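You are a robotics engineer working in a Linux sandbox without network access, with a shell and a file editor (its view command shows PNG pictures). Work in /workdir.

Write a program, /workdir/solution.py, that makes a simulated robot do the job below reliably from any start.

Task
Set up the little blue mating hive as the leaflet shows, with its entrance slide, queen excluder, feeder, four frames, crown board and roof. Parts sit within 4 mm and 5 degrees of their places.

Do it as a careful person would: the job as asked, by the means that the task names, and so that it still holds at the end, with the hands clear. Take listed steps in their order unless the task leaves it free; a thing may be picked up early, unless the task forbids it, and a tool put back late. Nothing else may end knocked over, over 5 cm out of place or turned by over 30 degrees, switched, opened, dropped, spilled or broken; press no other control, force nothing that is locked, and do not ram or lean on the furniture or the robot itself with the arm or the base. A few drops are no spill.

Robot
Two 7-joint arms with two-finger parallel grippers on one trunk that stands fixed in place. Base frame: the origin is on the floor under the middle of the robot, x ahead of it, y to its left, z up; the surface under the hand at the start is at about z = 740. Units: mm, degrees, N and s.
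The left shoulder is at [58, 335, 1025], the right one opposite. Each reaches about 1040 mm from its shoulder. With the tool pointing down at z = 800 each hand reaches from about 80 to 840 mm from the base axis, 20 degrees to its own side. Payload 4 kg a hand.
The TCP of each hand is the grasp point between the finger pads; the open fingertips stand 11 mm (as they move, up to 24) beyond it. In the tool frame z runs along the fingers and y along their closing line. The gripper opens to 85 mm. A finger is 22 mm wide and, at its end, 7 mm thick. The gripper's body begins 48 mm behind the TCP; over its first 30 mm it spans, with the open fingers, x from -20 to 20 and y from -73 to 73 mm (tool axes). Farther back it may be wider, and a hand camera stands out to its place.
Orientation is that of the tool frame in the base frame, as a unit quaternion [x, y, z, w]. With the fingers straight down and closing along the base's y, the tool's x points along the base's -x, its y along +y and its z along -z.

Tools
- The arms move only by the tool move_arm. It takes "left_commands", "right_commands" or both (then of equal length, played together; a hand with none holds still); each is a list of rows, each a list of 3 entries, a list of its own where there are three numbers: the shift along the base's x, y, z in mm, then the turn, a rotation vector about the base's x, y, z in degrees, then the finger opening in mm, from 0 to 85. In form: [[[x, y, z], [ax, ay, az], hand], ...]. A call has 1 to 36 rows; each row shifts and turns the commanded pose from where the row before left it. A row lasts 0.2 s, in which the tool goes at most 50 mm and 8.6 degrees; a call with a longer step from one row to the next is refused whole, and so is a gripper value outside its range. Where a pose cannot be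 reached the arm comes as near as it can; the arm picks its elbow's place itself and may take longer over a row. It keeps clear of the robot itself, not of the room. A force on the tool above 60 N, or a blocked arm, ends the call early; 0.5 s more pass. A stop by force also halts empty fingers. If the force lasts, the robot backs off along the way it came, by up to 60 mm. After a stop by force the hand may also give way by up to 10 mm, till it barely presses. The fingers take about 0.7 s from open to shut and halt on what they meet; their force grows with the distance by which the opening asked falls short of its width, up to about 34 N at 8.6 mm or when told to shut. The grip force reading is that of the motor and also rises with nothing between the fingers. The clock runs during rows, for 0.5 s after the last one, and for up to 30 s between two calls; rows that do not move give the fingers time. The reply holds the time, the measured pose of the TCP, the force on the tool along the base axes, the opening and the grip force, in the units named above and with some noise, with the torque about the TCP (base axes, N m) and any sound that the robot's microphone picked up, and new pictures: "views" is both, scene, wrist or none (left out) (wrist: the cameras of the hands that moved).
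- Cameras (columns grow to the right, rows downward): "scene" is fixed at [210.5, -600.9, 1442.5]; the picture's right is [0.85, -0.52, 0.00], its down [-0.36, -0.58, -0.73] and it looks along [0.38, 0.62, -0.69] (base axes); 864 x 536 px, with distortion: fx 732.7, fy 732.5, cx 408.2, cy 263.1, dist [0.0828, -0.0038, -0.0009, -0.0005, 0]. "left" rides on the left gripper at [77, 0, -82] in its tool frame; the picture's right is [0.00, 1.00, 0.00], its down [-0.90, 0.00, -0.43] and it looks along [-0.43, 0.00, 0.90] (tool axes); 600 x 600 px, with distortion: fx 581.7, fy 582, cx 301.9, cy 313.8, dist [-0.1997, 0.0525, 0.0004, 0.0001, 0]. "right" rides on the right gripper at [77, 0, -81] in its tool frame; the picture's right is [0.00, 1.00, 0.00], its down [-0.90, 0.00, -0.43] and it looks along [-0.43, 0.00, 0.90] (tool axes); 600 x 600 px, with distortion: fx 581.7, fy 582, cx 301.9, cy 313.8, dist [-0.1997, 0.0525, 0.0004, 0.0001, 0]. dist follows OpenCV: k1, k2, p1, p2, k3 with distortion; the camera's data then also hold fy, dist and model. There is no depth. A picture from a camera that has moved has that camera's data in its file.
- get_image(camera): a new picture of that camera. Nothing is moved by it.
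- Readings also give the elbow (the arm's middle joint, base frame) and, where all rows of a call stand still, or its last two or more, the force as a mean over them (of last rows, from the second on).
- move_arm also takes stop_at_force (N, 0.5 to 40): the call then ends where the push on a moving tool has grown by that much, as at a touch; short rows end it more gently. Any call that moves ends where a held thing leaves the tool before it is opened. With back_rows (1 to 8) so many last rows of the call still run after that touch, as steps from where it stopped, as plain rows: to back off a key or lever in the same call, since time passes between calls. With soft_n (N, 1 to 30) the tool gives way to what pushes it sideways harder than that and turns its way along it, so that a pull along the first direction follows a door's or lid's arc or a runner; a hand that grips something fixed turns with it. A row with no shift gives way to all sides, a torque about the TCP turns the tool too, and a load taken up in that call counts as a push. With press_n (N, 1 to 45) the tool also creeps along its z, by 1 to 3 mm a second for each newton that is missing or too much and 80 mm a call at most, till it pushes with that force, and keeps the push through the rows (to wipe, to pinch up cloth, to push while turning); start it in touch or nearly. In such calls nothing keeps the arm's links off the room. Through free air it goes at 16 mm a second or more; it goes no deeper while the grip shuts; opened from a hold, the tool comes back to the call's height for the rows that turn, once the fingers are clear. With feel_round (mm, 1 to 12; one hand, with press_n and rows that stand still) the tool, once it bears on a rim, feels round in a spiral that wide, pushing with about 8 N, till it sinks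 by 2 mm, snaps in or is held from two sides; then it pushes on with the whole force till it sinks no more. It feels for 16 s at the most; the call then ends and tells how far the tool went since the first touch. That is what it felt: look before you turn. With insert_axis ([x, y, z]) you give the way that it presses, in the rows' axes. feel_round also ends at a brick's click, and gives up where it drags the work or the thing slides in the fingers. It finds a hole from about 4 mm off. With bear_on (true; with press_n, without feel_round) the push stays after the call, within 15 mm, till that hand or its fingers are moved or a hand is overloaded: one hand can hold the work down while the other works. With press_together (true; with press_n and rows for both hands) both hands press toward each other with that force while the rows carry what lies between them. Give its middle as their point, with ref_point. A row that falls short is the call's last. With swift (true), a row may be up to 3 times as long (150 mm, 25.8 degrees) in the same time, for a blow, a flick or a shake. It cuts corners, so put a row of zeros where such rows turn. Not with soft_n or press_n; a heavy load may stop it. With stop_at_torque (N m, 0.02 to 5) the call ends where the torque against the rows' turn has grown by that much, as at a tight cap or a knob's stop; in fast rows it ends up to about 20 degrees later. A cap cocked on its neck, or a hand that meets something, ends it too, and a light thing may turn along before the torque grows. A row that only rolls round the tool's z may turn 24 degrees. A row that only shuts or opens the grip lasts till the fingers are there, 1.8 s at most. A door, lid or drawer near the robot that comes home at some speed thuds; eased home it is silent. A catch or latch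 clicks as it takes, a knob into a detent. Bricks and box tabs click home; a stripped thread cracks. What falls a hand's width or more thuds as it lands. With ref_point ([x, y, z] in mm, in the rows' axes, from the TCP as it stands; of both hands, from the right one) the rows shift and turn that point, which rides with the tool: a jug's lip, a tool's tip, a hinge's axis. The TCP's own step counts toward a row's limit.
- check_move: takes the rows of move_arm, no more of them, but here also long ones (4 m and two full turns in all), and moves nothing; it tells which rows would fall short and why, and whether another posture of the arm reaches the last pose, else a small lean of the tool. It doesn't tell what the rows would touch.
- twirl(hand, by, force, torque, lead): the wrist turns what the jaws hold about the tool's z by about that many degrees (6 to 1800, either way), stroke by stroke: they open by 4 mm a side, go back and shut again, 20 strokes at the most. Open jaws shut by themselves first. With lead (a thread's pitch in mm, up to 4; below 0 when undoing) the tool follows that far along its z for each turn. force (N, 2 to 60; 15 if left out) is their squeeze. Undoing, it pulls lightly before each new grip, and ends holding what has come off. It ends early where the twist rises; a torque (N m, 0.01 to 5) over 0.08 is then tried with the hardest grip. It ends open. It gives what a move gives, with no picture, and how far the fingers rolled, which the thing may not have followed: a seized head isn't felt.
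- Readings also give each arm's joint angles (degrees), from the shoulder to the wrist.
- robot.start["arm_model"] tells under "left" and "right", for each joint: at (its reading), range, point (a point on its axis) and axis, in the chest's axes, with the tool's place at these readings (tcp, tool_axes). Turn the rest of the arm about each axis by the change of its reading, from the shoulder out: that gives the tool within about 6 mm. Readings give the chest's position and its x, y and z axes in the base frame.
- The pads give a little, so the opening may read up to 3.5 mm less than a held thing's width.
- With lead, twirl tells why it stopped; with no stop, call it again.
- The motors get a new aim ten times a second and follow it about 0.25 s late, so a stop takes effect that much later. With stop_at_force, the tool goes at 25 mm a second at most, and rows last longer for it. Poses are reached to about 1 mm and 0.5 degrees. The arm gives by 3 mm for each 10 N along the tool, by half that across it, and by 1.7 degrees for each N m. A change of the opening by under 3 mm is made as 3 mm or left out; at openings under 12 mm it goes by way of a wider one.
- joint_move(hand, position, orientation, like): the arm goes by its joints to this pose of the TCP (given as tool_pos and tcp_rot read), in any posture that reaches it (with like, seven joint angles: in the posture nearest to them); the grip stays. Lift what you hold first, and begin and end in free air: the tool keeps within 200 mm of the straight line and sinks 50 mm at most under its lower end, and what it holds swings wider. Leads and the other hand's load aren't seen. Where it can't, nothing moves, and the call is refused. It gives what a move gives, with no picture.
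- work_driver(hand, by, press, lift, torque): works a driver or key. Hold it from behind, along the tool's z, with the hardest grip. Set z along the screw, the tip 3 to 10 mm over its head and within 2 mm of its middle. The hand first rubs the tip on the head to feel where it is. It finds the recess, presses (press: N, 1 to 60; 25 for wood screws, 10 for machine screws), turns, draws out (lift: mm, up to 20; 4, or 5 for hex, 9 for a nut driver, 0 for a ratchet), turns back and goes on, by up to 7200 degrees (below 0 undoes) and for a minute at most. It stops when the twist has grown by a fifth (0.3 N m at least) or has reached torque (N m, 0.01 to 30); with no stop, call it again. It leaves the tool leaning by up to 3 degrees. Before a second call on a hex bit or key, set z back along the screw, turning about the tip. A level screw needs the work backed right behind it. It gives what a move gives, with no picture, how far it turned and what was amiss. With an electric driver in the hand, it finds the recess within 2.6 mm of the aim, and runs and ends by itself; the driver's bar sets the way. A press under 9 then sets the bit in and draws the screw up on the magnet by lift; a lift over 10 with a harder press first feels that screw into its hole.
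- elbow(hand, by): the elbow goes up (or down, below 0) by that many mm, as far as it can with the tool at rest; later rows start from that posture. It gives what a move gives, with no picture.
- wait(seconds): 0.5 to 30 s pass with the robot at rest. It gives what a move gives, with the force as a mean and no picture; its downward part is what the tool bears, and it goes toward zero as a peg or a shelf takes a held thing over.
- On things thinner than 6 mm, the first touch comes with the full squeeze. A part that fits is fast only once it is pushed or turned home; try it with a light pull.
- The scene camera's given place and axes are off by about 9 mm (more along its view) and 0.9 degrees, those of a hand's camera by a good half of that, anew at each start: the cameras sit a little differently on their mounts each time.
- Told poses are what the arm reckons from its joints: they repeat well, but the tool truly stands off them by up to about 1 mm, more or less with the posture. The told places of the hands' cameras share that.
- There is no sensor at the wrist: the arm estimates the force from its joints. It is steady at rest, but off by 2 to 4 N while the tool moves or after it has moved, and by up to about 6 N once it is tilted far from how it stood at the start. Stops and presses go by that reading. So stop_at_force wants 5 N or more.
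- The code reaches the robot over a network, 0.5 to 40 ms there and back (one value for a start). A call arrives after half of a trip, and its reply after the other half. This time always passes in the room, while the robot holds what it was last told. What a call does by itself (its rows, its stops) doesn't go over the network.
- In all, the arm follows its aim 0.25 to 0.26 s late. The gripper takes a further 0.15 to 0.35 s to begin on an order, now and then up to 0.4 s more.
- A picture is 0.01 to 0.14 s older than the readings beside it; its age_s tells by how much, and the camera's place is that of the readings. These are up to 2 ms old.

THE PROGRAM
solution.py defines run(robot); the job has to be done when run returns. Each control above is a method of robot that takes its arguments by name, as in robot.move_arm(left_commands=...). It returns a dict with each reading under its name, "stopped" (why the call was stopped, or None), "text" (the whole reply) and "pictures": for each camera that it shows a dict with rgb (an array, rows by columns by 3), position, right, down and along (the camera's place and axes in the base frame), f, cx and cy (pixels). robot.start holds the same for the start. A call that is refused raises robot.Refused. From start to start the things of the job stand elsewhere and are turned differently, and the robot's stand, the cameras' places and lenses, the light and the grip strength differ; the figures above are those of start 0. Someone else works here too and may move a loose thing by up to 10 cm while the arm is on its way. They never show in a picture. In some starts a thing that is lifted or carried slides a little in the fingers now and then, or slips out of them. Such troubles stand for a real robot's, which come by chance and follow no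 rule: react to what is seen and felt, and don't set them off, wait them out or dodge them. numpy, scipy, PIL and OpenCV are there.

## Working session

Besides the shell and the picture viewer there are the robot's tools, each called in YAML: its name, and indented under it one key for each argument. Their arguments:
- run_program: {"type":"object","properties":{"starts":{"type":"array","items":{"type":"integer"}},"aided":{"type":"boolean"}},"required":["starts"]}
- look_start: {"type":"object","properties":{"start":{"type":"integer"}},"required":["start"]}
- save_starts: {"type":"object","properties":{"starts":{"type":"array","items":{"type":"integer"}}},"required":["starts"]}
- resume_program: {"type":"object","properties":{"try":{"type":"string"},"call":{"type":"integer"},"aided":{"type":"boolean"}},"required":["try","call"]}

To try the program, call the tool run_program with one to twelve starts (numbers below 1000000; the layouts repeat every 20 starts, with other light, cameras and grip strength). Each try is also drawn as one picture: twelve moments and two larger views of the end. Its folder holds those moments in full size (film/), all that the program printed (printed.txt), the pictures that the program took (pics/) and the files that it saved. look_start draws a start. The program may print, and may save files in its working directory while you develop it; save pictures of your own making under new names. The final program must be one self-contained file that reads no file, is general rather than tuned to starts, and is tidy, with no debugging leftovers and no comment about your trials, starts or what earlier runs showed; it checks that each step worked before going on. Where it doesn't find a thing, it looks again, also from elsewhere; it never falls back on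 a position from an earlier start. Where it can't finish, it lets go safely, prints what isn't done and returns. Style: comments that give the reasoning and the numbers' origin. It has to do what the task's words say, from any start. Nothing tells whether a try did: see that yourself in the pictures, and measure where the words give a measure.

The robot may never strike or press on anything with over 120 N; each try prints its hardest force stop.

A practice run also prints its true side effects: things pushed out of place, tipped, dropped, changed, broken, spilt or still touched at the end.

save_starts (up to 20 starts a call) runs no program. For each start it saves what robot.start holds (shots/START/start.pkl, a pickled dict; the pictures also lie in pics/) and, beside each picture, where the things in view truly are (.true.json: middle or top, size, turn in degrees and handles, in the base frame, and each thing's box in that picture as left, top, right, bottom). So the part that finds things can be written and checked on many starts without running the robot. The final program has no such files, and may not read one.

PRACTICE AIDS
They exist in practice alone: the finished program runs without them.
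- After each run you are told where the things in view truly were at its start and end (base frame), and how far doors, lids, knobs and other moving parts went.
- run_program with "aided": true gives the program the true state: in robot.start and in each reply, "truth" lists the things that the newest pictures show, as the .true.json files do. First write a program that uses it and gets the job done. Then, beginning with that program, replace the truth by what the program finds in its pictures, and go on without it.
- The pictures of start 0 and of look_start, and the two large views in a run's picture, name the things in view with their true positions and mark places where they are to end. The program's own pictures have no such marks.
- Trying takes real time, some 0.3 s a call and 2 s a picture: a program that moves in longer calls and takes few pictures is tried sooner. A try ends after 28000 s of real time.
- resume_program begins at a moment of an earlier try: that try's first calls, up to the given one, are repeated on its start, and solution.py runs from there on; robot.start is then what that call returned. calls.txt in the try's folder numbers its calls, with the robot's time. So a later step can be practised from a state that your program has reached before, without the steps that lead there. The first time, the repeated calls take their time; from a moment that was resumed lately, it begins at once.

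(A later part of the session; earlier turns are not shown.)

```bash
cd /workdir; cat src/a_base.py src/b_shapes.py
```

```text
"""Set up the blue mating hive: slide, excluder, feeder, four frames, crown board, roof.

Units are mm, degrees and N. A pose is a 4 x 4 matrix, in the base frame unless said otherwise.
"""
import collections
import functools
import itertools

import cv2
import numpy as np
from numpy.linalg import inv, norm
from scipy.spatial import ConvexHull
from scipy.spatial.transform import Rotation

TABLE = 740.0           # height of the table top, from the robot's data sheet
BOARD = TABLE + 8.0     # the two boards that carry the parts are 8 mm thick
X, Y, Z = np.eye(3)


class Trouble(Exception):
    """A step did not work; the caller may look again and retry."""


class GiveUp(Exception):
    """The job cannot be finished."""


# ---------------------------------------------------------------- geometry

def unit(v):
    return np.asarray(v, float) / norm(v)


def make_pose(rotation=np.eye(3), place=(0, 0, 0)):
    pose = np.eye(4)
    pose[:3, :3], pose[:3, 3] = rotation, place
    return pose


def shift(*step):
    return make_pose(place=np.ravel(step))


def turn(axis, angle):
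    return make_pose(Rotation.from_rotvec(unit(axis) * angle, degrees=True).as_matrix())


def flat(x, y, z, yaw):
    return shift(x, y, z) @ turn(Z, yaw)


def nudge(six):
    """The pose change given by a shift and a rotation vector."""
    return make_pose(cv2.Rodrigues(np.radians(np.asarray(six[3:], float)))[0], six[:3])


def lifted(pose, height):
    return shift(0, 0, height) @ pose


def backed(tool, distance):
    """The tool drawn back along its fingers."""
    return tool @ shift(0, 0, -distance)


def rotation_vector(pose):
    return Rotation.from_matrix(pose[:3, :3]).as_rotvec(degrees=True)


def apply(pose, points):
    return np.asarray(points, float) @ pose[:3, :3].T + pose[:3, 3]


def gap(a, b):
    """Distance and angle between two poses."""
    return norm(a[:3, 3] - b[:3, 3]), norm(rotation_vector(inv(a) @ b))


def between(a, b, part):
    """The pose that lies this part of the way from a to b."""
    step = nudge(np.r_[0, 0, 0, part * rotation_vector(inv(a) @ b)])
    return make_pose((a @ step)[:3, :3], a[:3, 3] + part * (b[:3, 3] - a[:3, 3]))


def yaw_of(pose):
    return np.degrees(np.arctan2(pose[1, 0], pose[0, 0]))


def lean_of(pose):
    return np.degrees(np.arccos(np.clip(pose[2, 2], -1, 1)))


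def wrap(angle):
    return (angle + 180) % 360 - 180


def tool_pose(place, along, camera_side):
    """The tool at a place, with its fingers pointing along and its camera toward camera_side."""
    z = unit(along)
    y = unit(np.cross(z, camera_side))
    return make_pose(np.column_stack([np.cross(y, z), y, z]), place)


def all_round(count):
    """So many directions, spread evenly over the sphere."""
    z = np.linspace(-1, 1, 2 * count + 1)[1::2]
    angle = np.pi * (3 - 5 ** 0.5) * np.arange(count)
    return np.c_[np.sqrt(1 - z * z) * np.cos(angle), np.sqrt(1 - z * z) * np.sin(angle), z]


def box_distance(points, boxes):
    """Signed distance of each point from the nearest box; boxes is (n, 3 axes, low and high)."""
    x, y, z = (np.maximum(boxes[:, i, :1] - points[:, i], points[:, i] - boxes[:, i, 1:]) for i in range(3))
    outside = np.sqrt(np.maximum(x, 0) ** 2 + np.maximum(y, 0) ** 2 + np.maximum(z, 0) ** 2)
    return (outside + np.minimum(np.maximum(np.maximum(x, y), z), 0)).min(0)


def hidden(eye, points, boxes, skin=0.4):
    """Which points are hidden from the eye. The boxes shrink by skin, so their own edges show."""
    ray = np.moveaxis(points - eye, -1, 0)
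    ray = np.ascontiguousarray(1 / np.where(np.abs(ray) < 1e-6, 1e-6, ray))
    blocked = np.zeros(ray.shape[1:], bool)
    for box in boxes:
        enter, leave = 0, 1
        for (low, high), start, slope in zip(box, np.moveaxis(eye, -1, 0), ray):
            a, b = (low + skin - start) * slope, (high - skin - start) * slope
            enter, leave = np.maximum(enter, np.minimum(a, b)), np.minimum(leave, np.maximum(a, b))
        blocked |= enter < leave
    return blocked


# ---------------------------------------------------------------- the things

def wire(boxes, spacing):
    """Points along the twelve edges of each box."""
    points = []
    for box, axis in itertools.product(boxes, range(3)):
        spans = list(box)
        spans[axis] = np.linspace(*box[axis], 2 + int(np.ptp(box[axis]) / spacing))
        points += itertools.product(*spans)
    return np.unique(points, axis=0)


class Shape:
    """A rigid thing: boxes (x0, x1, y0, y1, z0, z1, colour) and the edges that show well.

    The origin is under the middle of the thing as it stands in the hive. A search for it starts
    from the mark, a point that shows within halo pixels of the given paint from most sides.
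    An edge is given by its ends; a rounded edge also by the outward directions of its two sides.
    All sizes were measured by fitting these models to calibrated pictures.
    """

    def __init__(self, name, boxes, edges, mark, paint, halo=3, spacing=8.0):
        self.name, self.mark, self.paint, self.halo = name, np.array(mark, float), paint, halo
        self.boxes = np.array([box[:6] for box in boxes], float).reshape(-1, 3, 2)
        self.box_colours = np.array([box[6] for box in boxes])
        self.corners, self.wire = wire(self.boxes, np.inf), wire(self.boxes, spacing / 2)
        self.bounds = np.c_[self.corners.min(0), self.corners.max(0)][None]
        self.middle = self.bounds[0].mean(1)
        rows = []
        for edge in edges:
            a, b, *sides = np.array([*edge, 0 * X, 0 * X][:4])
            count = max(2, int(norm(b - a) / 3))
            rows += [(point, unit(b - a), *sides) for point in np.linspace(a, b, count + 2)[1:-1]]
        self.edge_points, self.edge_ways, *self.edge_sides = np.moveaxis(rows, 1, 0)
        skin, colours = [], []
        for box, colour in zip(self.boxes, self.box_colours):
            cells = [np.linspace(lo, hi, 2 * int(np.ceil((hi - lo) / spacing)) + 1)[1::2]
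                     for lo, hi in box]
            for axis, side in itertools.product(range(3), range(2)):
                face = list(itertools.product(*cells[:axis], [box[axis, side]], *cells[axis + 1:]))
                outside = np.array(face) + np.eye(3)[axis] * (side - 0.5)
                face = np.array(face)[box_distance(outside, self.boxes) > 0]
                skin += list(face)
                colours += [colour] * len(face)
        self.skin, self.colours = np.array(skin), np.array(colours)

    def showing(self, eye, pick=slice(None)):
        """Which edge points show. A rounded edge shows only where just one side faces the eye."""
        points = self.edge_points[pick]
        one, two = (((eye - points) * side[pick]).sum(-1) for side in self.edge_sides)
        return np.where(one == 0, ~hidden(eye, points, self.boxes), one * two < 0)

    def resting(self, down, level):
        """A pose on a level surface in which this direction of the shape points down."""
        pose = inv(tool_pose((0, 0, 0), -np.asarray(down), (1, 0.01, 0.02)))
        return shift(0, 0, level - apply(pose, self.corners)[:, 2].min()) @ pose

    def stable_sides(self):
        """The outward directions of the sides on which the shape can lie."""
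        hull, centre, sides = ConvexHull(self.corners), self.skin.mean(0), []
        for *down, depth in hull.equations:
            foot = centre - (np.dot(down, centre) + depth) * np.array(down)
            if (hull.equations @ np.r_[foot, 1]).max() < 1e-3 and all(
                    np.dot(down, other) < 0.99 for other in sides):
                sides.append(np.array(down))
        return sides


def ring(a, b, z, corner=0.0):
    """The sides of the level rectangle +-a by +-b, without its rounded corners."""
    return ([((corner - a, s * b, z), (a - corner, s * b, z)) for s in (-1, 1)]
            + [((s * a, corner - b, z), (s * a, b - corner, z)) for s in (-1, 1)])


def posts(a, b, low, high):
    return [((s * a, t * b, low), (s * a, t * b, high)) for s in (-1, 1) for t in (-1, 1)]


def chain(*points):
    return list(zip(points, points[1:]))


def circle(x, radius, z, sides):
    angles = np.linspace(0, 2 * np.pi, sides + 1)
    return chain(*[(x + radius * np.cos(a), radius * np.sin(a), z) for a in angles])


def moved(edges, step):
    return list(np.array(edges, float) + step)


# Hive: x runs toward the feeder's end. The entrance, with its landing board and the two rails
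# for the slide, is in the wall at -y. On each end wall stands a peg for the crown board.
RIM = 112.0
HIVE_OUTSIDE = [
    (-108, 108, -56, -55, 0, RIM - 1, 'blue'), (-108, 108, 55, 56, 0, RIM - 1, 'blue'),
    (-108, -107, -56, 56, 0, RIM - 1, 'blue'), (107, 108, -56, 56, 0, RIM - 1, 'blue'),
    (-80, -10, -78, -56, 0, 12, 'yellow'),
    (-70.9, -60, -62.3, -56, 12, 52.7, ''), (-30.3, -19.4, -62.3, -56, 12, 52.7, '')]
HIVE_OUTLINE = (ring(108, 56, RIM) + posts(108, 56, 10, RIM)
                + chain((-80, -56, 12), (-80, -78, 12), (-10, -78, 12), (-10, -56, 12))
                + [((x, -62.3, 18), (x, -62.3, 50)) for x in (-70.9, -60, -30.3, -19.4)]
                + [((x, -62.3, 52.7), (x + 6, -62.3, 52.7)) for x in (-66, -30.3)])
HIVE = Shape('hive', HIVE_OUTSIDE + [
    (-108, 108, -55.9, -44, 0, RIM, 'wood'), (-108, 108, 44, 55.9, 0, RIM, 'wood'),
    (-107.9, -96, -55, 55, 0, RIM, 'wood'), (96, 107.9, -55, 55, 0, RIM, 'wood'),
    (-96, 96, -44, 44, 0, 12, 'wood'),
    (-103.5, -98.5, -2.5, 2.5, RIM, RIM + 10, ''), (98.5, 103.5, -2.5, 2.5, RIM, RIM + 10, '')],
    HIVE_OUTLINE + [((x, -44, RIM), (x, 44, RIM)) for x in (-96, 96)]
    + [((48, y, RIM), (96, y, RIM)) for y in (-44, 44)]
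    + [((x, y, 20), (x, y, 105)) for x in (34.3, 46.3) for y in (-39, 39)],
    (0, 0, 60), 'wood', spacing=16)

CROWN_EDGES = (ring(108, 56, 6) + circle(0, 11, 22, 12)
               + circle(-101, 3.8, 6, 6) + circle(101, 3.8, 6, 6))
CROWN = Shape('crown board', [(-108, 108, -56, 56, 0, 6, 'wood'), (-10, 10, -10, 10, 6, 23, 'wood')],
              CROWN_EDGES + ring(108, 56, 0), (0, 0, 6), 'wood', spacing=16)
COVERED_HIVE = Shape('hive', HIVE_OUTSIDE + [
    (-107, 107, -55, 55, 0, RIM, ''), (-108, 108, -56, 56, RIM, RIM + 6, 'wood'),
    (-10, 10, -10, 10, RIM + 6, RIM + 23, 'wood')],
    HIVE_OUTLINE + moved(CROWN_EDGES, (0, 0, RIM)), (0, 0, RIM + 6), 'wood', spacing=16)

# Slide: a thin plate with clipped lower corners; the red tab points to -y.
SLIDE = Shape('entrance slide', [
    (-20, 20, -1.1, 1.1, 0, 70, 'grey'), (-7.8, 7.8, -20.7, -1.1, 55.4, 69.3, 'red')],
    [edge for y in (-1.1, 1.1) for edge in
     chain((-20, y, 3), (-20, y, 70), (20, y, 70), (20, y, 3)) + [((-17, y, 0), (17, y, 0))]]
    + moved(ring(7.8, 9.8, 55.4, 2) + ring(7.8, 9.8, 69.3, 2), (0, -10.9, 0))
    + [((x, -20.7, 57), (x, -20.7, 68)) for x in (-7.8, 7.8)],
    (0, -11, 62.5), 'red', halo=25, spacing=6)

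# Excluder: a solid border, wider at the top, round a field of slots.
EXCLUDER = Shape('queen excluder', [
    (-1.5, 1.5, -43, 43, 83, 97, 'yellow'), (-1.5, 1.5, -43, 43, 0, 8, 'yellow'),
    (-1.5, 1.5, -43, -36, 8, 83, 'yellow'), (-1.5, 1.5, 36, 43, 8, 83, 'yellow'),
    (-1.5, 1.5, -36, 36, 8, 83, '')],
    ring(1.5, 43, 97) + ring(1.5, 43, 0) + posts(1.5, 43, 0, 97), (0, 0, 93), 'yellow', halo=7)

# Feeder: a slightly tapered tub with a 10 mm bar across its mouth. Its lip and corners are rounded.
FEEDER_OUTLINE = [(a, b, Z, unit(np.add(a, b) * (1, 1, 0))) for a, b in ring(23.3, 42.2, 95.7, 5)]
for angle in range(0, 360, 30):
    first, out, last = (turn(Z, angle + more)[:3, 0] for more in (0, 15, 30))
    FEEDER_OUTLINE.append((np.sign(out) * (15.7, 35, 0) + 5.3 * out + 4 * Z,
                           np.sign(out) * (18, 37.1, 0) + 5.3 * out + 92 * Z, first - Z / 40, last - Z / 40))
FEEDER = Shape('feeder', [
    (-22.8, -21, -38, 38, 50, 96, 'green'), (21, 22.8, -38, 38, 50, 96, 'green'),
    (-19, 19, -42, -40, 50, 96, 'green'), (-19, 19, 40, 42, 50, 96, 'green'),
    (-21, 21, -5, 5, 66, 95.5, 'green'), (-20.8, 20.8, -40.1, 40.1, 0, 50, 'green')],
    FEEDER_OUTLINE + ring(20.7, 39.7, 96, 5) + ring(20.8, 40.1, 1, 5)
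    + [((-19, y, 95.5), (19, y, 95.5)) for y in (-5, 5)], (0, 0, 93), 'green', halo=7)

FRAME = Shape('frame', [
    (-8, 8, -50, 50, 80, 89, 'wood'), (-6, 6, -38, -31, 0, 80, 'wood'),
    (-6, 6, 31, 38, 0, 80, 'wood'), (-6, 6, -31, 31, 0, 6, 'wood'),
    (-1, 1, -31, 31, 6, 80, 'wood')],
    ring(8, 50, 89, 1) + ring(8, 50, 80, 1) + posts(6, 38, 2, 78) + ring(6, 38, 0, 1),
    (0, 0, 85), 'wood')

ROOF = Shape('roof', [
    (-121.5, 121.5, -69.5, 69.5, 43, 46, 'grey'), (-118, 118, -66, 66, 0, 43, 'blue'),
    (-40, 40, -10, 10, 46, 66, 'wood')],
    ring(121.3, 69.4, 46.2) + ring(118, 66, 0) + posts(118, 66, 1, 42) + ring(39.5, 9.7, 66, 2),
    (0, 0, 60), 'wood', spacing=16)

# The boards lie with their x along the row of frames. The fittings board carries the slide's
# stand and the racks of the four frames and the excluder.
RACKS = [shift(x, 65, 8) for x in (-105, -55, -5, 45, 105)]
PARTS_BOARD = Shape('parts board', [(-140, 140, -145, 145, 0, 8, 'any')],
                    ring(140, 145, 8), (0, 0, 8), 'any', spacing=40)
FITTINGS_BOARD = Shape('fittings board', [
    (-140, 140, -145, 145, 0, 8, 'any'), (45, 95, -83, -67, 8, 36, '')]
    + [(rack[0, 3] - 12, rack[0, 3] + 12, 38, 92, 8, 28, '') for rack in RACKS],
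    ring(140, 145, 8) + moved(ring(24.7, 7.8, 36), (70, -75, 0)), (0, 0, 8), 'any', spacing=20)


# ---------------------------------------------------------------- the hand and its grips

def fingertip(opening):
    """How far the fingertips stand beyond the TCP; they swing forward as they shut."""
    return float(np.interp(opening, (0, 15, 30, 45, 60, 72, 85),
                           (23.5, 23.8, 23.2, 21.5, 18.7, 15.5, 11)))


class Hand:
    """The hand's shape in its tool frame: body, camera and wrist, pads and finger links."""

    def __init__(self, opening):
        half, tip = opening / 2, fingertip(opening)
        body = np.reshape([(-20, 20, -45, 45, -80, -48), (-40, 40, -45, 45, -150, -80),
                           (40, 100, -25, 25, -125, -68), (-48, 100, -48, 48, -230, -150),
                           (-48, 48, -48, 48, -350, -230)], (-1, 3, 2))
        # The outer link runs from behind the pad to a knuckle that stands out even when shut.
        knuckle = np.interp(opening, (0, 85), (-58, -80))
        link = np.linspace((half + 31, tip - 45), (63 + opening / 8, knuckle), 4)
        pieces = [(11, half, half + 7, tip - 38, tip), (11, half + 7, half + 12.5, tip - 36, tip - 7),
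                  (14, half + 1, half + 18, tip - 48, tip - 35), (20, half * 0.6, half + 12, -80, tip - 43),
                  (14, half, link[-1, 0], knuckle - 16, knuckle)]
        pieces += [(14, half, max(a[0], b[0]), b[1], a[1]) for a, b in zip(link, link[1:])]
        self.fingers = np.array([((-x, x), sorted((side * near, side * far)), (low, high))
                                 for side in (-1, 1) for x, near, far, low, high in pieces])
        self.boxes = np.r_[body, self.fingers]
        self.corners = wire(self.boxes, np.inf)
        self.wire = np.r_[wire(body, 25), wire(self.fingers, 6)]


hand_shape = functools.lru_cache()(Hand)


def clearance(shape, pose, others):
    """The least distance of a shape from the (shape, pose) others; below 0 where they overlap."""
    least = np.inf
    for other, other_pose in others:
        for a, b, a_in_b in ((shape, other, inv(other_pose) @ pose),
                             (other, shape, inv(pose) @ other_pose)):
            points = apply(a_in_b, a.wire)
            near = ((points > b.corners.min(0) - 50) & (points < b.corners.max(0) + 50)).all(1)
            if near.any():
                least = min(least, box_distance(points[near], b.boxes).min())
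    return least


# The tool's pose in the thing's frame, the width that it pinches, the opening with which it
# comes near, and a cost that ranks the grips.
Grip = collections.namedtuple('Grip', 'tool width opening cost')


def pinches(spot, closing, toward, width, opening, depths, swing, cost=0.0):
    """Grips whose fingertips go one of the depths past a spot.

    The fingers point toward it, or up to swing degrees off that about their closing line; the
    camera may be on either side. Straight and deep is best.
    """
    grips = []
    for angle, depth, side in itertools.product(range(-swing, swing + 1, 10), depths, (-1, 1)):
        along = turn(closing, angle)[:3, :3] @ unit(toward)
        tool = tool_pose(spot + along * (depth - fingertip(width)), along, side * np.cross(closing, along))
        grips.append(Grip(tool, width, opening, cost + abs(angle) / 2 + 2 * (max(depths) - depth)))
    return grips


def joined(lists):
    return list(itertools.chain(*lists))


# First the grip that each part is made for, then grips for a part that lies in some other way.
GRIPS = {
    HIVE: joined(pinches((0, y, RIM), Y, -Z, 12, 40, (30,), 20) for y in (-50, 50)),
    SLIDE: pinches((0, -16, 60), X, (0, 0.57, -0.82), 16, 32, (7, 12), 20)
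    + pinches((0, -11, 62), X, (0, 0.97, -0.26), 16, 32, (0, 3, 6), 20, 15)
    + joined(pinches((0, y, 62.3), Z, way, 14, 30, (0, 3, 6), 30, 30) for y, way in ((-11, Y), (-14, X), (-14, -X)))
    + joined(pinches((0, 0, z), X, -Y, 40, 50, (3, 6, 9, 12, 15), 60, abs(z - 32) / 2)
             for z in (14, 22, 32, 44, 54, 64))
    + joined(pinches((0, 0, z), (1, skew, 0), (skew, -1, 0), 40, 48, (7, 10), 40, 15 + z / 4)
             for z in (36, 46, 58) for skew in (-0.17, 0.17))
    + joined(pinches((20 * s, 0, z), Y, -s * X, 2.2, opening, (13, 20), 40, abs(z - 24) / 2 + 20 - opening)
             for s in (-1, 1) for z in (12, 24, 36) for opening in (20, 12))
    + joined(pinches((20 * s, 0, 35), Z, -s * X, 70, 80, (6, 12), 50, 40) for s in (-1, 1))
    + pinches((0, 0, 35), Z, -Y, 70, 80, (4, 8), 20, 40),
    EXCLUDER: pinches((0, 0, 97), X, -Z, 3, 26, (12, 30), 30)
    + joined(pinches(EXCLUDER.middle - reach * way + aside * np.cross(X, way), X, way, 3, 20, (10, 18), 40,
                     30 + abs(aside) / 2)
             for way, reach in ((Y, 43), (-Y, 43), (Z, 48.5), (-Z, 48.5)) for aside in (0, -20, 20, -36, 36))
    + joined(pinches((1.5 * s, 0, z), Y, -s * X, 86, 85, (0.3,), 0, 70 + abs(z - 48))
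             for s in (-1, 1) for z in (48, 33, 63, 18, 78)),
    FEEDER: pinches((0, 0, 95.5), Y, -Z, 10, 32, (12, 19, 26), 50)
    + joined(pinches(FEEDER.middle - reach * way, X, way, 44, 66, (28,), 20, 30)
             for way, reach in ((Y, 42), (-Y, 42), (Z, 48)))
    + joined(pinches((21 * s, 0, z), Y, -s * X, 81, 85, (20,), 20, 60 - z) for s in (-1, 1) for z in (18, 28)),
    FRAME: pinches((0, 0, 89), X, -Z, 16, 38, (6.5, 12), 30) + pinches((0, 0, 89), X, -Z, 16, 23, (5.5,), 0, 20)
    + joined(pinches((0, y, 89), X, -Z, 16, 30, (6.5, 12), 20, 12 + abs(y) / 2) for y in (-20, 20, -40, 40))
    + joined(pinches((0, 0, z), Y, way, 76, 85, (2, 5), 30, 30) for way in (X, -X) for z in (20, 42))
    + joined(pinches(FRAME.middle - reach * way + aside * np.cross(X, way), X, way, 12, 32, (12,), 30,
                     30 + abs(aside) / 2)
             for way, reach in ((Y, 38), (-Y, 38), (Z, 44.5)) for aside in (0, -22, 22)),
    CROWN: pinches((0, 0, 23), X, -Z, 22, 50, (11, 15), 20)
    + pinches((0, 0, 23), Y, -Z, 22, 50, (11, 15), 20, 15)
    + joined(pinches((0, 56 * s, 3), Z, -s * Y, 6, 26, (20,), 30, 30) for s in (-1, 1)),
    ROOF: pinches((0, 0, 66), Y, -Z, 20, 50, (13, 18), 20)}
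```

```bash
cd /workdir; kill 4157; cat src/d_arm.py src/e_bench.py
```

```text
# ---------------------------------------------------------------- the arms

CAMERA_PLACE = np.array([77.0, 0.0, -82.0])     # in the tool frame, from the data sheet
CAMERA_ALONG = unit([-0.43, 0.0, 0.90])
TOUCH = 8.0     # N; a push counts as a touch only well above the force estimate's 2 to 4 N error
FELL_SHORT = 'it fell short'


class Arm:
    """One arm: what it can reach, its moves and its camera."""

    def __init__(self, robot, side):
        self.robot, self.side = robot, side
        self.sign = 1 if side == 'left' else -1
        model = robot.start['arm_model'][side]
        points = np.array(model['point']) + robot.start['chest position']
        self.shoulder = np.r_[points[0, :2], points[1, 2]]
        self.upper, self.fore = norm(points[3] - points[1]), norm(points[5] - points[3])
        self.hand_length = norm(np.subtract(model['tcp'], model['point'][5]))
        self.limits = np.array(model['range'])
        self.mount_error, self.whites = np.eye(4), []
        self.other = self.load = None   # the other arm; the Thing in this hand
        self.note(robot.start)
        self.jaw = 85.0     # the opening asked for

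    def note(self, reply):
        side = self.side
        self.pose = make_pose(Rotation.from_quat(reply[side + '_tcp_rot']).as_matrix(),
                              reply[side + '_tool_pos'])
        self.opening, self.joints = reply[side + '_opening'], reply[side + '_joint angles']
        self.force = np.array(reply[side + '_force'])
        if self.load:
            self.load.pose = self.pose @ self.load.in_hand

    @property
    def shape(self):
        return hand_shape(round(self.opening))

    def forearm(self, point, beyond=(0, 0, 0)):
        """The first four joint angles, with the elbow up, and the way that the forearm then stands.

        They bring to the point what lies so far beyond the wrist, in the forearm's axes.
        """
        reach, (x, y, z) = np.subtract(point, self.shoulder), np.add(beyond, self.fore * Z)
        out, link = np.sqrt(max(reach[:2] @ reach[:2] - y * y, 1)), np.hypot(x, z)
        bend = np.arccos(np.clip((out ** 2 + reach[2] ** 2 - self.upper ** 2 - link ** 2)
                                 / (2 * self.upper * link), -1, 1))
        pitch = np.arctan2(out, reach[2]) - np.arctan2(link * np.sin(bend), self.upper + link * np.cos(bend))
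        swing, pitch, bend = np.degrees(
            [np.arctan2(reach[1], reach[0]) - np.arctan2(y, out), pitch, bend - np.arctan2(x, z)])
        return [-self.sign * swing, pitch, 0, bend], turn(Z, swing) @ turn(Y, pitch + bend)

    def posture(self, pose):
        """Joint angles that reach the pose with the elbow up, and the degrees they have to spare."""
        joints, forearm = self.forearm(backed(pose, self.hand_length)[:3, 3])
        wrist = inv(forearm) @ pose @ turn(Z, 180)
        joints = np.r_[joints, np.degrees([self.sign * np.arctan2(wrist[1, 2], wrist[0, 2]),
                                           np.arccos(np.clip(wrist[2, 2], -1, 1)),
                                           self.sign * np.arctan2(wrist[2, 1], -wrist[2, 0])])]
        # A nearly straight elbow or wrist counts as a limit too: the arm loses a freedom there.
        spare = min(*(joints - self.limits[:, 0]), *(self.limits[:, 1] - joints),
                    joints[3] - 18, joints[5] - 12)
        return joints, spare

    def spare(self, *poses):
        return min(self.posture(pose)[1] for pose in poses)

    def route(self, start, goal):
        """Poses from start to goal. The TCP goes straight, which keeps a load over the table, and
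        the wrist's three joints turn evenly, so none comes nearer to its limit than at the ends."""
        ends = [np.r_[pose[:3, 3], self.posture(pose)[0][4:]] for pose in (start, goal)]
        change, poses = ends[1] - ends[0], []
        count = int(2 + max(norm(change[:3]) / 35, norm(change[3:]) / 6))
        for *point, swing, bend, roll in np.linspace(*ends, count)[1:]:
            hand = turn(Z, self.sign * swing) @ turn(Y, bend) @ turn(Z, self.sign * roll + 180)
            poses.append(shift(point) @ self.forearm(point, self.hand_length * hand[:3, 2])[1] @ hand)
        return poses

    def move(self, *poses, step=40.0, swing=8.0, **options):
        """Go in straight lines through the poses. Returns why it stopped early, or None."""
        rows = []
        for last, pose in zip((self.pose, *poses), poses):
            way, roll = pose[:3, 3] - last[:3, 3], rotation_vector(pose @ inv(last))
            count = int(max(1, np.ceil(norm(way) / step), np.ceil(norm(roll) / swing)))
            rows += [[(way / count).tolist(), (roll / count).tolist(), float(self.jaw)]] * count
        for i in range(0, len(rows), 36):
            try:
                reply = self.robot.move_arm(**{self.side + '_commands': rows[i:i + 36]}, **options)
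            except self.robot.Refused as refusal:
                return str(refusal)
            self.note(reply)
            if reply['stopped']:
                return reply['stopped']
        distance, angle = gap(self.pose, poses[-1])
        return FELL_SHORT if distance > 5 or angle > 3 else None

    def settle(self, pose):
        """Go exactly to a pose near by; the joints' friction leaves a single move 1 mm off."""
        for _ in range(3):
            distance, angle = gap(self.pose, pose)
            if distance > 0.5 or angle > 0.25:
                stopped = self.move(pose, step=10, swing=3)
                if stopped:
                    raise Trouble(f'the {self.side} arm was stopped: {stopped}')

    def feel_to(self, goal, step=4.0):
        """Go slowly along a straight line until a touch. Returns why it stopped early, or None.

        The line is cut into stretches, and each makes up for the error of the one before.
        """
        start, length = self.pose, gap(self.pose, goal)[0]
        for part in [d / length for d in (4, length - 18) if 3 < d < length - 3] + [1]:
            stopped = self.move(between(start, goal, part), step=step, swing=2, stop_at_force=TOUCH)
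            if stopped:
                return stopped
        return None

    def grip(self, opening):
        self.jaw = min(opening, 85)
        self.move(self.pose)

    def holds(self, width):
        """The pads give by up to 3.5 mm; empty fingers read within 0.3 mm of what was asked."""
        return self.opening > max(width - 4, self.jaw + 0.55, 1)

    def outline(self):
        """The corners of the hand and of its load, in the tool frame."""
        corners = self.shape.corners
        if self.load:
            corners = np.r_[corners, apply(self.load.in_hand, self.load.shape.corners)]
        return corners

    def over(self, pose, level):
        """The pose, raised so that hand and load are above a level."""
        return lifted(pose, max(0, level - apply(pose, self.outline())[:, 2].min()))

    def way_to(self, goal, level):
        """Poses that lead up, and across above a level to over the goal."""
        start = self.over(self.pose, level)
        return [start] + [self.over(pose, level) for pose in self.route(start, self.over(goal, level))]

    def swing_to(self, pose):
        """Go by the joints into the elbow-up posture, in free air. False if there is no way."""
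        like = np.clip(self.posture(pose)[0], self.limits[:, 0], self.limits[:, 1])
        try:
            self.note(self.robot.joint_move(
                hand=self.side, position=pose[:3, 3].tolist(), like=like.tolist(),
                orientation=Rotation.from_matrix(pose[:3, :3]).as_quat().tolist()))
        except self.robot.Refused:
            return False
        return True

    def travel(self, goal, level, way=None):
        """Go up, across above a level or by the given way, and down to a pose."""
        step = 28 if self.load else 45
        usual = np.abs(self.posture(self.pose)[0] - self.joints).max() < 50
        stopped = self.move(*way or self.way_to(goal, level), step=step) if usual else FELL_SHORT
        if stopped == FELL_SHORT:
            # A joint move may sink by 50 mm on its way.
            self.move(self.over(self.pose, level + 60), step=step)
            if not self.swing_to(self.over(goal, level + 60)):
                self.swing_to(self.over(self.rest_pose(), level + 60))
            stopped = self.move(*self.way_to(goal, level), step=step)
        if not stopped and gap(self.pose, goal)[0] > 3:
            stopped = self.move(goal, step=20)
        if stopped:
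            raise Trouble(f'the {self.side} arm was stopped: {stopped}')

    def view(self):
        return View(self.robot.get_image(camera=self.side)['pictures'][self.side], self)

    def heading(self, point):
        """The direction in which a point lies from the shoulder, in degrees."""
        return np.degrees(np.arctan2(point[1] - self.shoulder[1], point[0] - self.shoulder[0]))

    def looking_at(self, point, distance, side, tilt, lean):
        """A tool pose whose camera looks at a point.

        The camera stands off toward the heading side, tilt degrees from the vertical; with the
        fingers straight down that is 25. The whole hand then leans outward by lean, for reach.
        """
        outward = turn(Z, self.heading(point))[:3, 0]
        pose = (turn(np.cross(outward, Z), lean)
                @ tool_pose((0, 0, 0), -Z, turn(Z, side)[:3, 0]) @ turn(Y, 25 - tilt))
        return shift(point - apply(pose, CAMERA_PLACE + distance * CAMERA_ALONG)) @ pose

    def rest_pose(self):
        return tool_pose((400, self.sign * 470, 1050), -Z, X)


# ---------------------------------------------------------------- what is where

# Sets of viewpoints: the side from which the camera looks, and its tilt from the vertical.
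STEEP_VIEWS = (90, 25), (0, 0), (-90, 25)
LOW_VIEWS = (-125, 45), (0, 40), (125, 45)


class Thing:
    """A thing on the table, as far as it is known.

    A part has a seat, its pose in the hive. Its lead lists the offsets from the seat at which it
    is lined up by sight on its way in.
    """

    def __init__(self, shape, seat=None, lead=()):
        self.shape, self.name, self.seat, self.lead = shape, shape.name, seat, lead
        self.pose = self.in_hand = self.grip = self.missed_at = None
        self.seated, self.lost = False, True
        self.edges = 0      # the share of its edges that the pictures last bore out
        self.tried = []     # tool poses at which a grip on it failed, or a push began
        self.given_up = []  # grips with which it was held, but did not get into its seat
        self.awkward = []   # poses in which it lay badly for the hands, or in their way

    def seats(self, hive):
        """Its seats in the base frame: all parts but the slide fit either way round."""
        return [hive @ self.seat @ turn(Z, yaw) for yaw in (0, 180)[:1 if self.shape is SLIDE else 2]]

    def is_home(self, hive, pose):
        """Whether a pose is its seat, judged at the part's top, which is all that shows.

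        A part that is down and in its own groove or notch cannot be far off from wall to wall.
        """
        limits = (3.2, 3.2 if self.shape is SLIDE else 6, 3)
        return any((np.abs(apply(inv(seat) @ pose, self.shape.mark) - self.shape.mark) < limits).all()
                   and gap(pose, seat)[1] < 7 for seat in self.seats(hive))

    def lining_up(self, hive, seat):
        return [shift(hive[:3, :3] @ offset) @ seat for offset in self.lead]


class Bench:
    """The two arms and all things on the table; finds and follows them with the hands' cameras."""

    def __init__(self, robot):
        self.left, self.right = self.arms = Arm(robot, 'left'), Arm(robot, 'right')
        self.left.other, self.right.other = self.right, self.left
        self.hive = Thing(HIVE)
        self.fittings_board, self.parts_board = Thing(FITTINGS_BOARD), Thing(PARTS_BOARD)
        # Each lead brings the part's foot 10 to 14 mm over what it has to pass. The slide comes in
        # from the front, over its rails, which end 40 mm above its seat.
        self.slide = Thing(SLIDE, shift(-45.2, -58.1, 12), [(0, -28, 50), (0, -4, 50)])
        self.excluder = Thing(EXCLUDER, shift(40.3, 0, 12), [(0, 0, 112)])
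        self.feeder = Thing(FEEDER, shift(71.2, 0, 12), [(0, 0, 114)])
        self.frames = [Thing(FRAME, shift(x, 0, 21), [(0, 0, 105)]) for x in (-76, -45, -14, 17)]
        self.crown = Thing(CROWN, shift(0, 0, RIM), [(0, 0, 24)])
        self.roof = Thing(ROOF, shift(0, 0, 98), [(0, 0, 51)])
        self.parts = [self.slide, self.excluder, self.feeder, *self.frames, self.crown, self.roof]
        self.things = [self.hive, self.fittings_board, self.parts_board, *self.parts]

    def scene(self, *without):
        """Shape and pose of all known things but these."""
        return [(t.shape, t.pose) for t in self.things if not t.lost and t not in without
                and not (t is self.crown and t.seated)]

    def top(self):
        """A level 13 mm above all that stands on the table."""
        tops = [apply(pose, shape.corners)[:, 2].max()
                for shape, pose in self.scene(self.left.load, self.right.load)]
        return max([TABLE + HIVE.corners[:, 2].max(), *tops]) + 13

    def put_hive(self, pose):
        """Note the hive's pose; the parts in it go along."""
        for part in self.parts:
            if part.seated:
                part.pose = pose @ inv(self.hive.pose) @ part.pose
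        self.hive.pose = pose

    def table_edge(self):
        """The table's front edge lies 185 mm before the middle of the boards."""
        return 200 if self.fittings_board.lost else self.fittings_board.pose[0, 3] - 185

    def room(self, tool, opening, *without):
        """How far a hand at this pose stays from the table, the leaflet and the things."""
        hand = hand_shape(opening)
        x, _, z = apply(tool, hand.corners).T
        least = min(z.min() - TABLE, clearance(hand, tool, self.scene(*without)))
        if not self.fittings_board.lost:
            # The leaflet's easel leans back by 30 degrees and is 265 high. Its foot is at least
            # 165 behind the middle of the boards, and behind a part that has fallen there.
            foot = max([self.fittings_board.pose[0, 3] + 165,
                        *(apply(thing.pose, thing.shape.corners)[:, 0].max() - 15 for thing in without)])
            least = min(least, np.maximum(0.87 * (foot - x) + 0.5 * (z - TABLE), z - TABLE - 265).min())
        return least

    def crowding(self, part, points):
        """By how much the other things reach into the cone that a hand needs over each point.

        It counts alike if a point is near the table's edge, or too far for an upright hand.
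        """
        points = np.array(points)[:, :2]
        reach = np.min([norm(points - arm.shoulder[:2], axis=1) for arm in self.arms], axis=0)
        total = np.maximum(reach - 620, 0) + np.maximum(self.table_edge() + 120 - points[:, 0], 0) / 3
        for shape, pose in self.scene(part):
< truncated lines 296-297 >
...-3, -2, 5, 45, 80), (0, 36, 48, 62, 75))
            total += [(needed - np.hypot(x - a, y - b)).max(initial=0) for a, b in points]
        return total

    def open_spots(self):
        """Spots well inside the table, which ends 40 mm before the boards and 160 beside them."""
        (x, right), (_, left) = self.fittings_board.pose[:2, 3], self.parts_board.pose[:2, 3]
        return np.array(list(itertools.product(np.arange(x - 100, x + 101, 20),
                                               np.arange(right - 190, left + 191, 20))))

    # ------------------------------------------------------------ moving about

    def low_way(self, arm, goal):
        """A way for a loaded hand, as low as the things allow: a part that slips out from higher
        up may bounce off the table. Each pose is also as high as its two neighbours need."""
        load, top = arm.load, self.top()

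        def clear(pose):
            return (clearance(load.shape, pose @ load.in_hand, self.scene(load)) > 18
                    and self.room(pose, round(arm.opening), load) > 18)

        poses = arm.way_to(goal, BOARD + 20)
        levels = [next((level for level in np.arange(BOARD + 20, top, 20) if clear(arm.over(pose, level))), top)
                  for pose in poses]
        return [arm.over(pose, max(levels[max(0, i - 1):i + 2])) for i, pose in enumerate(poses)]

    def go(self, arm, goal):
        """Travel to a pose; the other arm makes way first if it is idle and in the way."""
        other, load = arm.other, arm.load
        way = self.low_way(arm, goal) if load else arm.way_to(goal, self.top())
        crossed = arm.sign * (goal[1, 3] - other.pose[1, 3]) < 0
        moving = [(arm.shape, np.eye(4))] + ([(load.shape, load.in_hand)] if load else [])
        if not other.load and (crossed or any(
                clearance(other.shape, inv(pose) @ other.pose, moving) < 30 for pose in [goal, *way[:0:-2]])):
            self.rest(other)
        arm.travel(goal, self.top(), way)

    def rest(self, arm):
        if gap(arm.pose, arm.rest_pose())[0] > 20:
            arm.travel(arm.rest_pose(), self.top())

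    def take_viewpoint(self, arm, point, distance, side=None, tilt=0, avoid=()):
        """Bring the camera to the free viewpoint that is nearest to the one asked for.

        side is the camera's heading from the point; left out, it is on the arm's far side.
        """
        side = arm.heading(point) if side is None else side
        if arm.other.load:
            avoid = [*avoid, (arm.other.shape, arm.other.pose), (arm.other.load.shape, arm.other.load.pose)]
        choices = itertools.product(range(-20, 51, 10), (0, 40, 90), (0, -20, 20, -45, 45))
        for lean, farther, aside in sorted(choices, key=lambda c: abs(c[0]) + c[1] / 4 + abs(c[2]) / 2):
            pose = arm.looking_at(np.asarray(point, float), distance + farther, side + aside, tilt, lean)
            if (arm.spare(pose, arm.over(pose, self.top())) > 5 and self.room(pose, 85) > 25
                    and apply(pose, hand_shape(85).corners)[:, 2].min() > self.top() - 30
                    and clearance(hand_shape(85), pose, avoid) > 35):
                if gap(arm.pose, pose)[0] > 2:
                    arm.jaw = 85.0
                    try:
                        self.go(arm, pose)
                    except Trouble as trouble:
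                        print(f'Looking from where the hand got to: {trouble}')
                return True
        return False

    def look(self, arm, point, distance, *angles):
        """Pictures of a point, one for each (side from the arm's far side, tilt) in reach."""
        other = arm.other
        if other.load and norm(other.pose[:2, 3] - point[:2]) < 300:
            aside = shift(0, point[1] + other.sign * 300 - other.pose[1, 3], 0) @ other.pose
            other.move(other.over(other.pose, self.top()), other.over(aside, self.top()), step=25)
        return [arm.view() for side, tilt in angles or [(0, 0)]
                if self.take_viewpoint(arm, point, distance, arm.heading(point) + side, tilt)]

    def nearer_arm(self, point):
        free = [arm for arm in self.arms if not arm.load]
        return min(free, key=lambda arm: norm(point[:2] - arm.shoulder[:2]))

    # ------------------------------------------------------------ finding things

    def possible(self, thing, pose):
        """Whether a thing can be there: over the table, and not within a frame or the feeder.

        Only the slide is small enough for that.
        """
        middle, skin = apply(pose, thing.shape.middle), apply(pose, thing.shape.skin)
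        others = [t for t in (self.feeder, *self.frames) if t is not thing and not t.lost and thing is not self.slide]
        return middle[0] > self.table_edge() and middle[2] > TABLE - 5 and all(
            np.mean(box_distance(apply(inv(t.pose), skin), t.shape.bounds) < -1) < 0.15 for t in others)

    def accept(self, thing, pose, shares, expected=False):
        """Take a fitted pose as the thing's if it is possible and the pictures bear it out.

        Where the thing was expected, good edges or good paint will do: shade and glare spoil either.
        """
        edges, paint = shares
        if expected and (edges > 0.8 or (edges > 0.6 and paint > 0.75)):
            edges = paint = 1
        if (edges < 0.7 or paint < {SLIDE: 0.15, EXCLUDER: 0.3}.get(thing.shape, 0.45)
                or apply(pose, thing.shape.corners)[:, 2].min() < TABLE - 5 or not self.possible(thing, pose)):
            return False
        thing.lost, thing.edges = False, shares[0]
        if thing is self.hive:
            self.put_hive(flat(*pose[:2, 3], TABLE, yaw_of(pose)) if lean_of(pose) < 1.2 else pose)
        else:
            thing.pose = pose if thing in self.parts else flat(*pose[:2, 3], TABLE, yaw_of(pose))
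        return True

    def follow(self, thing, views, spread):
        """Find a thing again within spread of where it is thought to be."""
        if thing.pose is None or not views:
            return False
        return self.accept(thing, *track(thing.shape, views, thing.pose, spread, self.scene(thing)), True)

    def spot(self, thing, views, centre, radius, fallen=False):
        """Search pictures for a thing: as it stands and then, if it may have fallen, lying in any way."""
        shape, blockers, found = thing.shape, self.scene(thing), []
        level = BOARD if thing in self.parts else TABLE
        yaws = (range(0, 180, 5) if thing in self.parts else
                range(0, 360, 5) if thing is self.hive else range(-120, -59, 3))
        sides = [shape.resting(down, level - 3) for down in shape.stable_sides()]

        def on_level(rests, yaws, paint=shape.paint):
            return trials_on_level(shape, views, rests, yaws, centre, radius, paint)

        def worth(fit):
            # Of two fits the one that shows more is better: little evidence agrees by chance.
            pose = fit[0]
            return merit(fit) + likeness(shape, views, pose[None, :3, :3], pose[None, None, :3, 3], 3, blockers)[0, 0] / 2

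        lying = on_level(sides, range(0, 360, 10)), FREE
        kinds = [lying if shape is SLIDE else (on_level([shift(0, 0, level)], yaws), STANDING)]
        if fallen:
            kinds.append((trials_in_space(shape, views, centre, radius, blockers, self.table_edge()), FREE))
            # The slide may hide its tab, and then shows only by its edges.
            kinds.append((on_level(sides, range(0, 360, 10), 'any'), FREE) if shape is SLIDE else lying)
            # In a seat too little of a part shows for a search.
            found = [track(shape, views, part.seats(self.hive.pose)[0], (3, 3, 5, 3, 3, 3), blockers)
                     for part in self.parts if part is thing or (part.shape is shape and not part.seated)]
        for trials, stray in kinds if views else ():
            fresh = search(shape, views, trials, stray, blockers, functools.partial(self.possible, thing))
            if fresh and stray is FREE and shape in (FRAME, EXCLUDER):
                # These are nearly square, so the best fit may be some quarter turns out.
                best = max(fresh, key=worth)[0] @ shift(shape.middle)
                fresh += [track(shape, views, best @ turn(X, angle) @ shift(-shape.middle), FREE, blockers)
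                          for angle in range(0, 360, 90)]
            found = sorted(found + fresh, key=worth, reverse=True)
            if found and (found[0][1][0] > 0.93 or worth(found[0]) > 1.6) and self.accept(thing, *found[0]):
                return True
        return any(self.accept(thing, *fit) for fit in found)

    def find(self, thing, near=None):
        """Look for a thing near where it was, then all over the table; end with a close look.

        A fit with few edges may be a chance likeness, and counts only once no better one is near.
        """
        near = np.r_[(apply(thing.pose, thing.shape.middle) if near is None else near)[:2], BOARD + 30]
        grid = [np.array([x, y, BOARD + 30]) for x in (440, 660) for y in (-480, -240, 0, 240, 480)]
        rounds = [(near, STEEP_VIEWS, 0.78), (near, LOW_VIEWS, 0.78), (near, STEEP_VIEWS, 0.7)]
        rounds += [(point, STEEP_VIEWS, 0.74) for point in sorted(grid, key=lambda p: norm(p - near))]
        for point, angles, least in rounds:
            thing.lost = True
            views = self.look(self.nearer_arm(point), point, 400, *angles)
            if not self.follow(thing, views, (10, 10, 10, 8, 8, 8)) or thing.edges < 0.78:
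                self.spot(thing, views, point, 200, thing in self.parts)
            edges = thing.edges
            if not thing.lost and self.confirm(thing) and max(edges, thing.edges) > least:
                return
        raise GiveUp(f'the {thing.name} was not found')

    def confirm(self, thing):
        """Look at a thing closely from two or three sides."""
        point = apply(thing.pose, thing.shape.middle)
        distance = 220 + 0.8 * np.ptp(thing.shape.corners, axis=0).max()
        views = self.look(self.nearer_arm(point), point, distance, (0, 0), (100, 30), (-100, 30))
        found = self.follow(thing, views, (5, 5, 5, 4, 4, 4))
        if found and thing is self.excluder:
            thing.pose = right_way_up(views, thing.pose)
        return found

    def see_hive(self, views):
        """Update the hive's pose and tie the views to it, which cancels each camera's own error."""
        if not self.follow(self.hive, views, (8, 8, 1, 0.4, 0.4, 3)):
            before = self.hive.pose
            if not self.spot(self.hive, views, before[:3, 3], 130):
                self.find(self.hive)
            if gap(before, self.hive.pose)[0] > 12:
                return False
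        for view in views:
            seen, _ = refine(self.hive.shape, [view], self.hive.pose, (2, 2, 2, 0.4, 0.4, 0.6),
                             self.scene(self.hive))
            view.correction = self.hive.pose @ inv(seen) @ view.correction
        return True

    def take_stock(self, thing):
        """Find a thing that has got away, and the loose parts that it may have knocked."""
        point = np.r_[apply(thing.pose, thing.shape.middle)[:2], BOARD + 30]
        near = [part for part in self.parts if part is not thing and not part.seated
                and box_distance(apply(inv(part.pose), [point]), part.shape.boxes)[0] < 110]
        thing.lost = True
        if near:
            point[:2] = (point[:2] + np.mean([part.pose[:2, 3] for part in near], axis=0)) / 2
            views = self.look(self.nearer_arm(point), point, 400, *STEEP_VIEWS)
            for part in near:
                part.lost = not self.follow(part, views, (4, 4, 2, 3, 3, 3))
        for part in [thing, *near]:
            if part.lost:
                self.find(part)

    def survey(self):
        """Calibrate both cameras on the hive and find all things."""
        self.rest(self.left)
        if not any(self.sight_hive(np.array([x, y, TABLE + 60]))
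                   and self.calibrated(self.right) and self.calibrated(self.left)
                   for x, y in ((560, 0), (480, 100), (600, -150), (680, 100), (450, -100))):
            raise Trouble('the hive was not found')
        self.rest(self.left)

        # The fittings lie to the right of the hive, the crown board and the roof to its left.
        point = np.array([540, self.hive.pose[1, 3] - 300, BOARD])
        if not self.spot(self.fittings_board, self.look(self.right, point, 480), point, 200):
            self.find(self.fittings_board, point)
        board = self.fittings_board.pose
        point = board[:3, 3] + (0, 0, 30)
        views = self.look(self.right, point, 400, (100, 20), (0, 0), (-100, 20))
        racked = [*self.frames, self.excluder]
        for part, rack in zip(racked, RACKS):
            part.pose, part.lost = board @ rack, False
        for part in racked:
            part.lost = not self.follow(part, views, (4, 6, 1, 2, 1, 2))
        for part in [self.feeder, *(part for part in racked if part.lost), self.slide]:
            if not (self.spot(part, views, point, 230) and (part is not self.slide or self.confirm(part))):
                self.find(part, point)

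        point = point + (0, 585, 0)
        views = self.look(self.left, point, 430, (0, 0), (100, 20))
        for thing in (self.roof, self.crown, self.parts_board):
            if not self.spot(thing, views, point, 100 if thing is self.parts_board else 230):
                self.find(thing, point)

    def sight_hive(self, point):
        """A first, rough pose of the hive; its height is left free, as the camera may be off."""
        self.right.mount_error = self.left.mount_error = np.eye(4)
        views = self.look(self.right, point, 430)
        trials = trials_on_level(HIVE, views, [shift(0, 0, TABLE)], range(0, 360, 5), point, 230, 'wood')
        found = [track(HIVE, views, pose, (10, 10, 15, 1, 1, 3))
                 for pose, _ in sorted(search(HIVE, views, trials, STANDING), key=merit)[-3:]]
        pose, (edges, _) = max(found, key=merit, default=(np.eye(4), (0, 0)))
        self.hive.pose, self.hive.lost = flat(*pose[:2, 3], TABLE, yaw_of(pose)), edges < 0.6
        return not self.hive.lost

    def calibrated(self, arm):
        point = self.hive.pose[:3, 3] + (0, 0, 90)
        # Views from two distances tell a shifted camera from a turned one.
        views = joined(self.look(arm, point, distance, angles) for distance, angles in (
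            (330, (115, 25)), (200, (0, 15)), (280, (-115, 25))))
        if len(views) < 2:
            return False
        # The far views come first: in them the hive is found most surely.
        pose = calibrate(arm, views, calibrate(arm, views[::2], self.hive.pose))
        # Only the grooves and the landing board tell the hive's two ends apart.
        ways = [refine(HIVE, views, way) for way in (pose, pose @ turn(Z, 180))]
        return self.accept(self.hive, *max(ways, key=merit))
```

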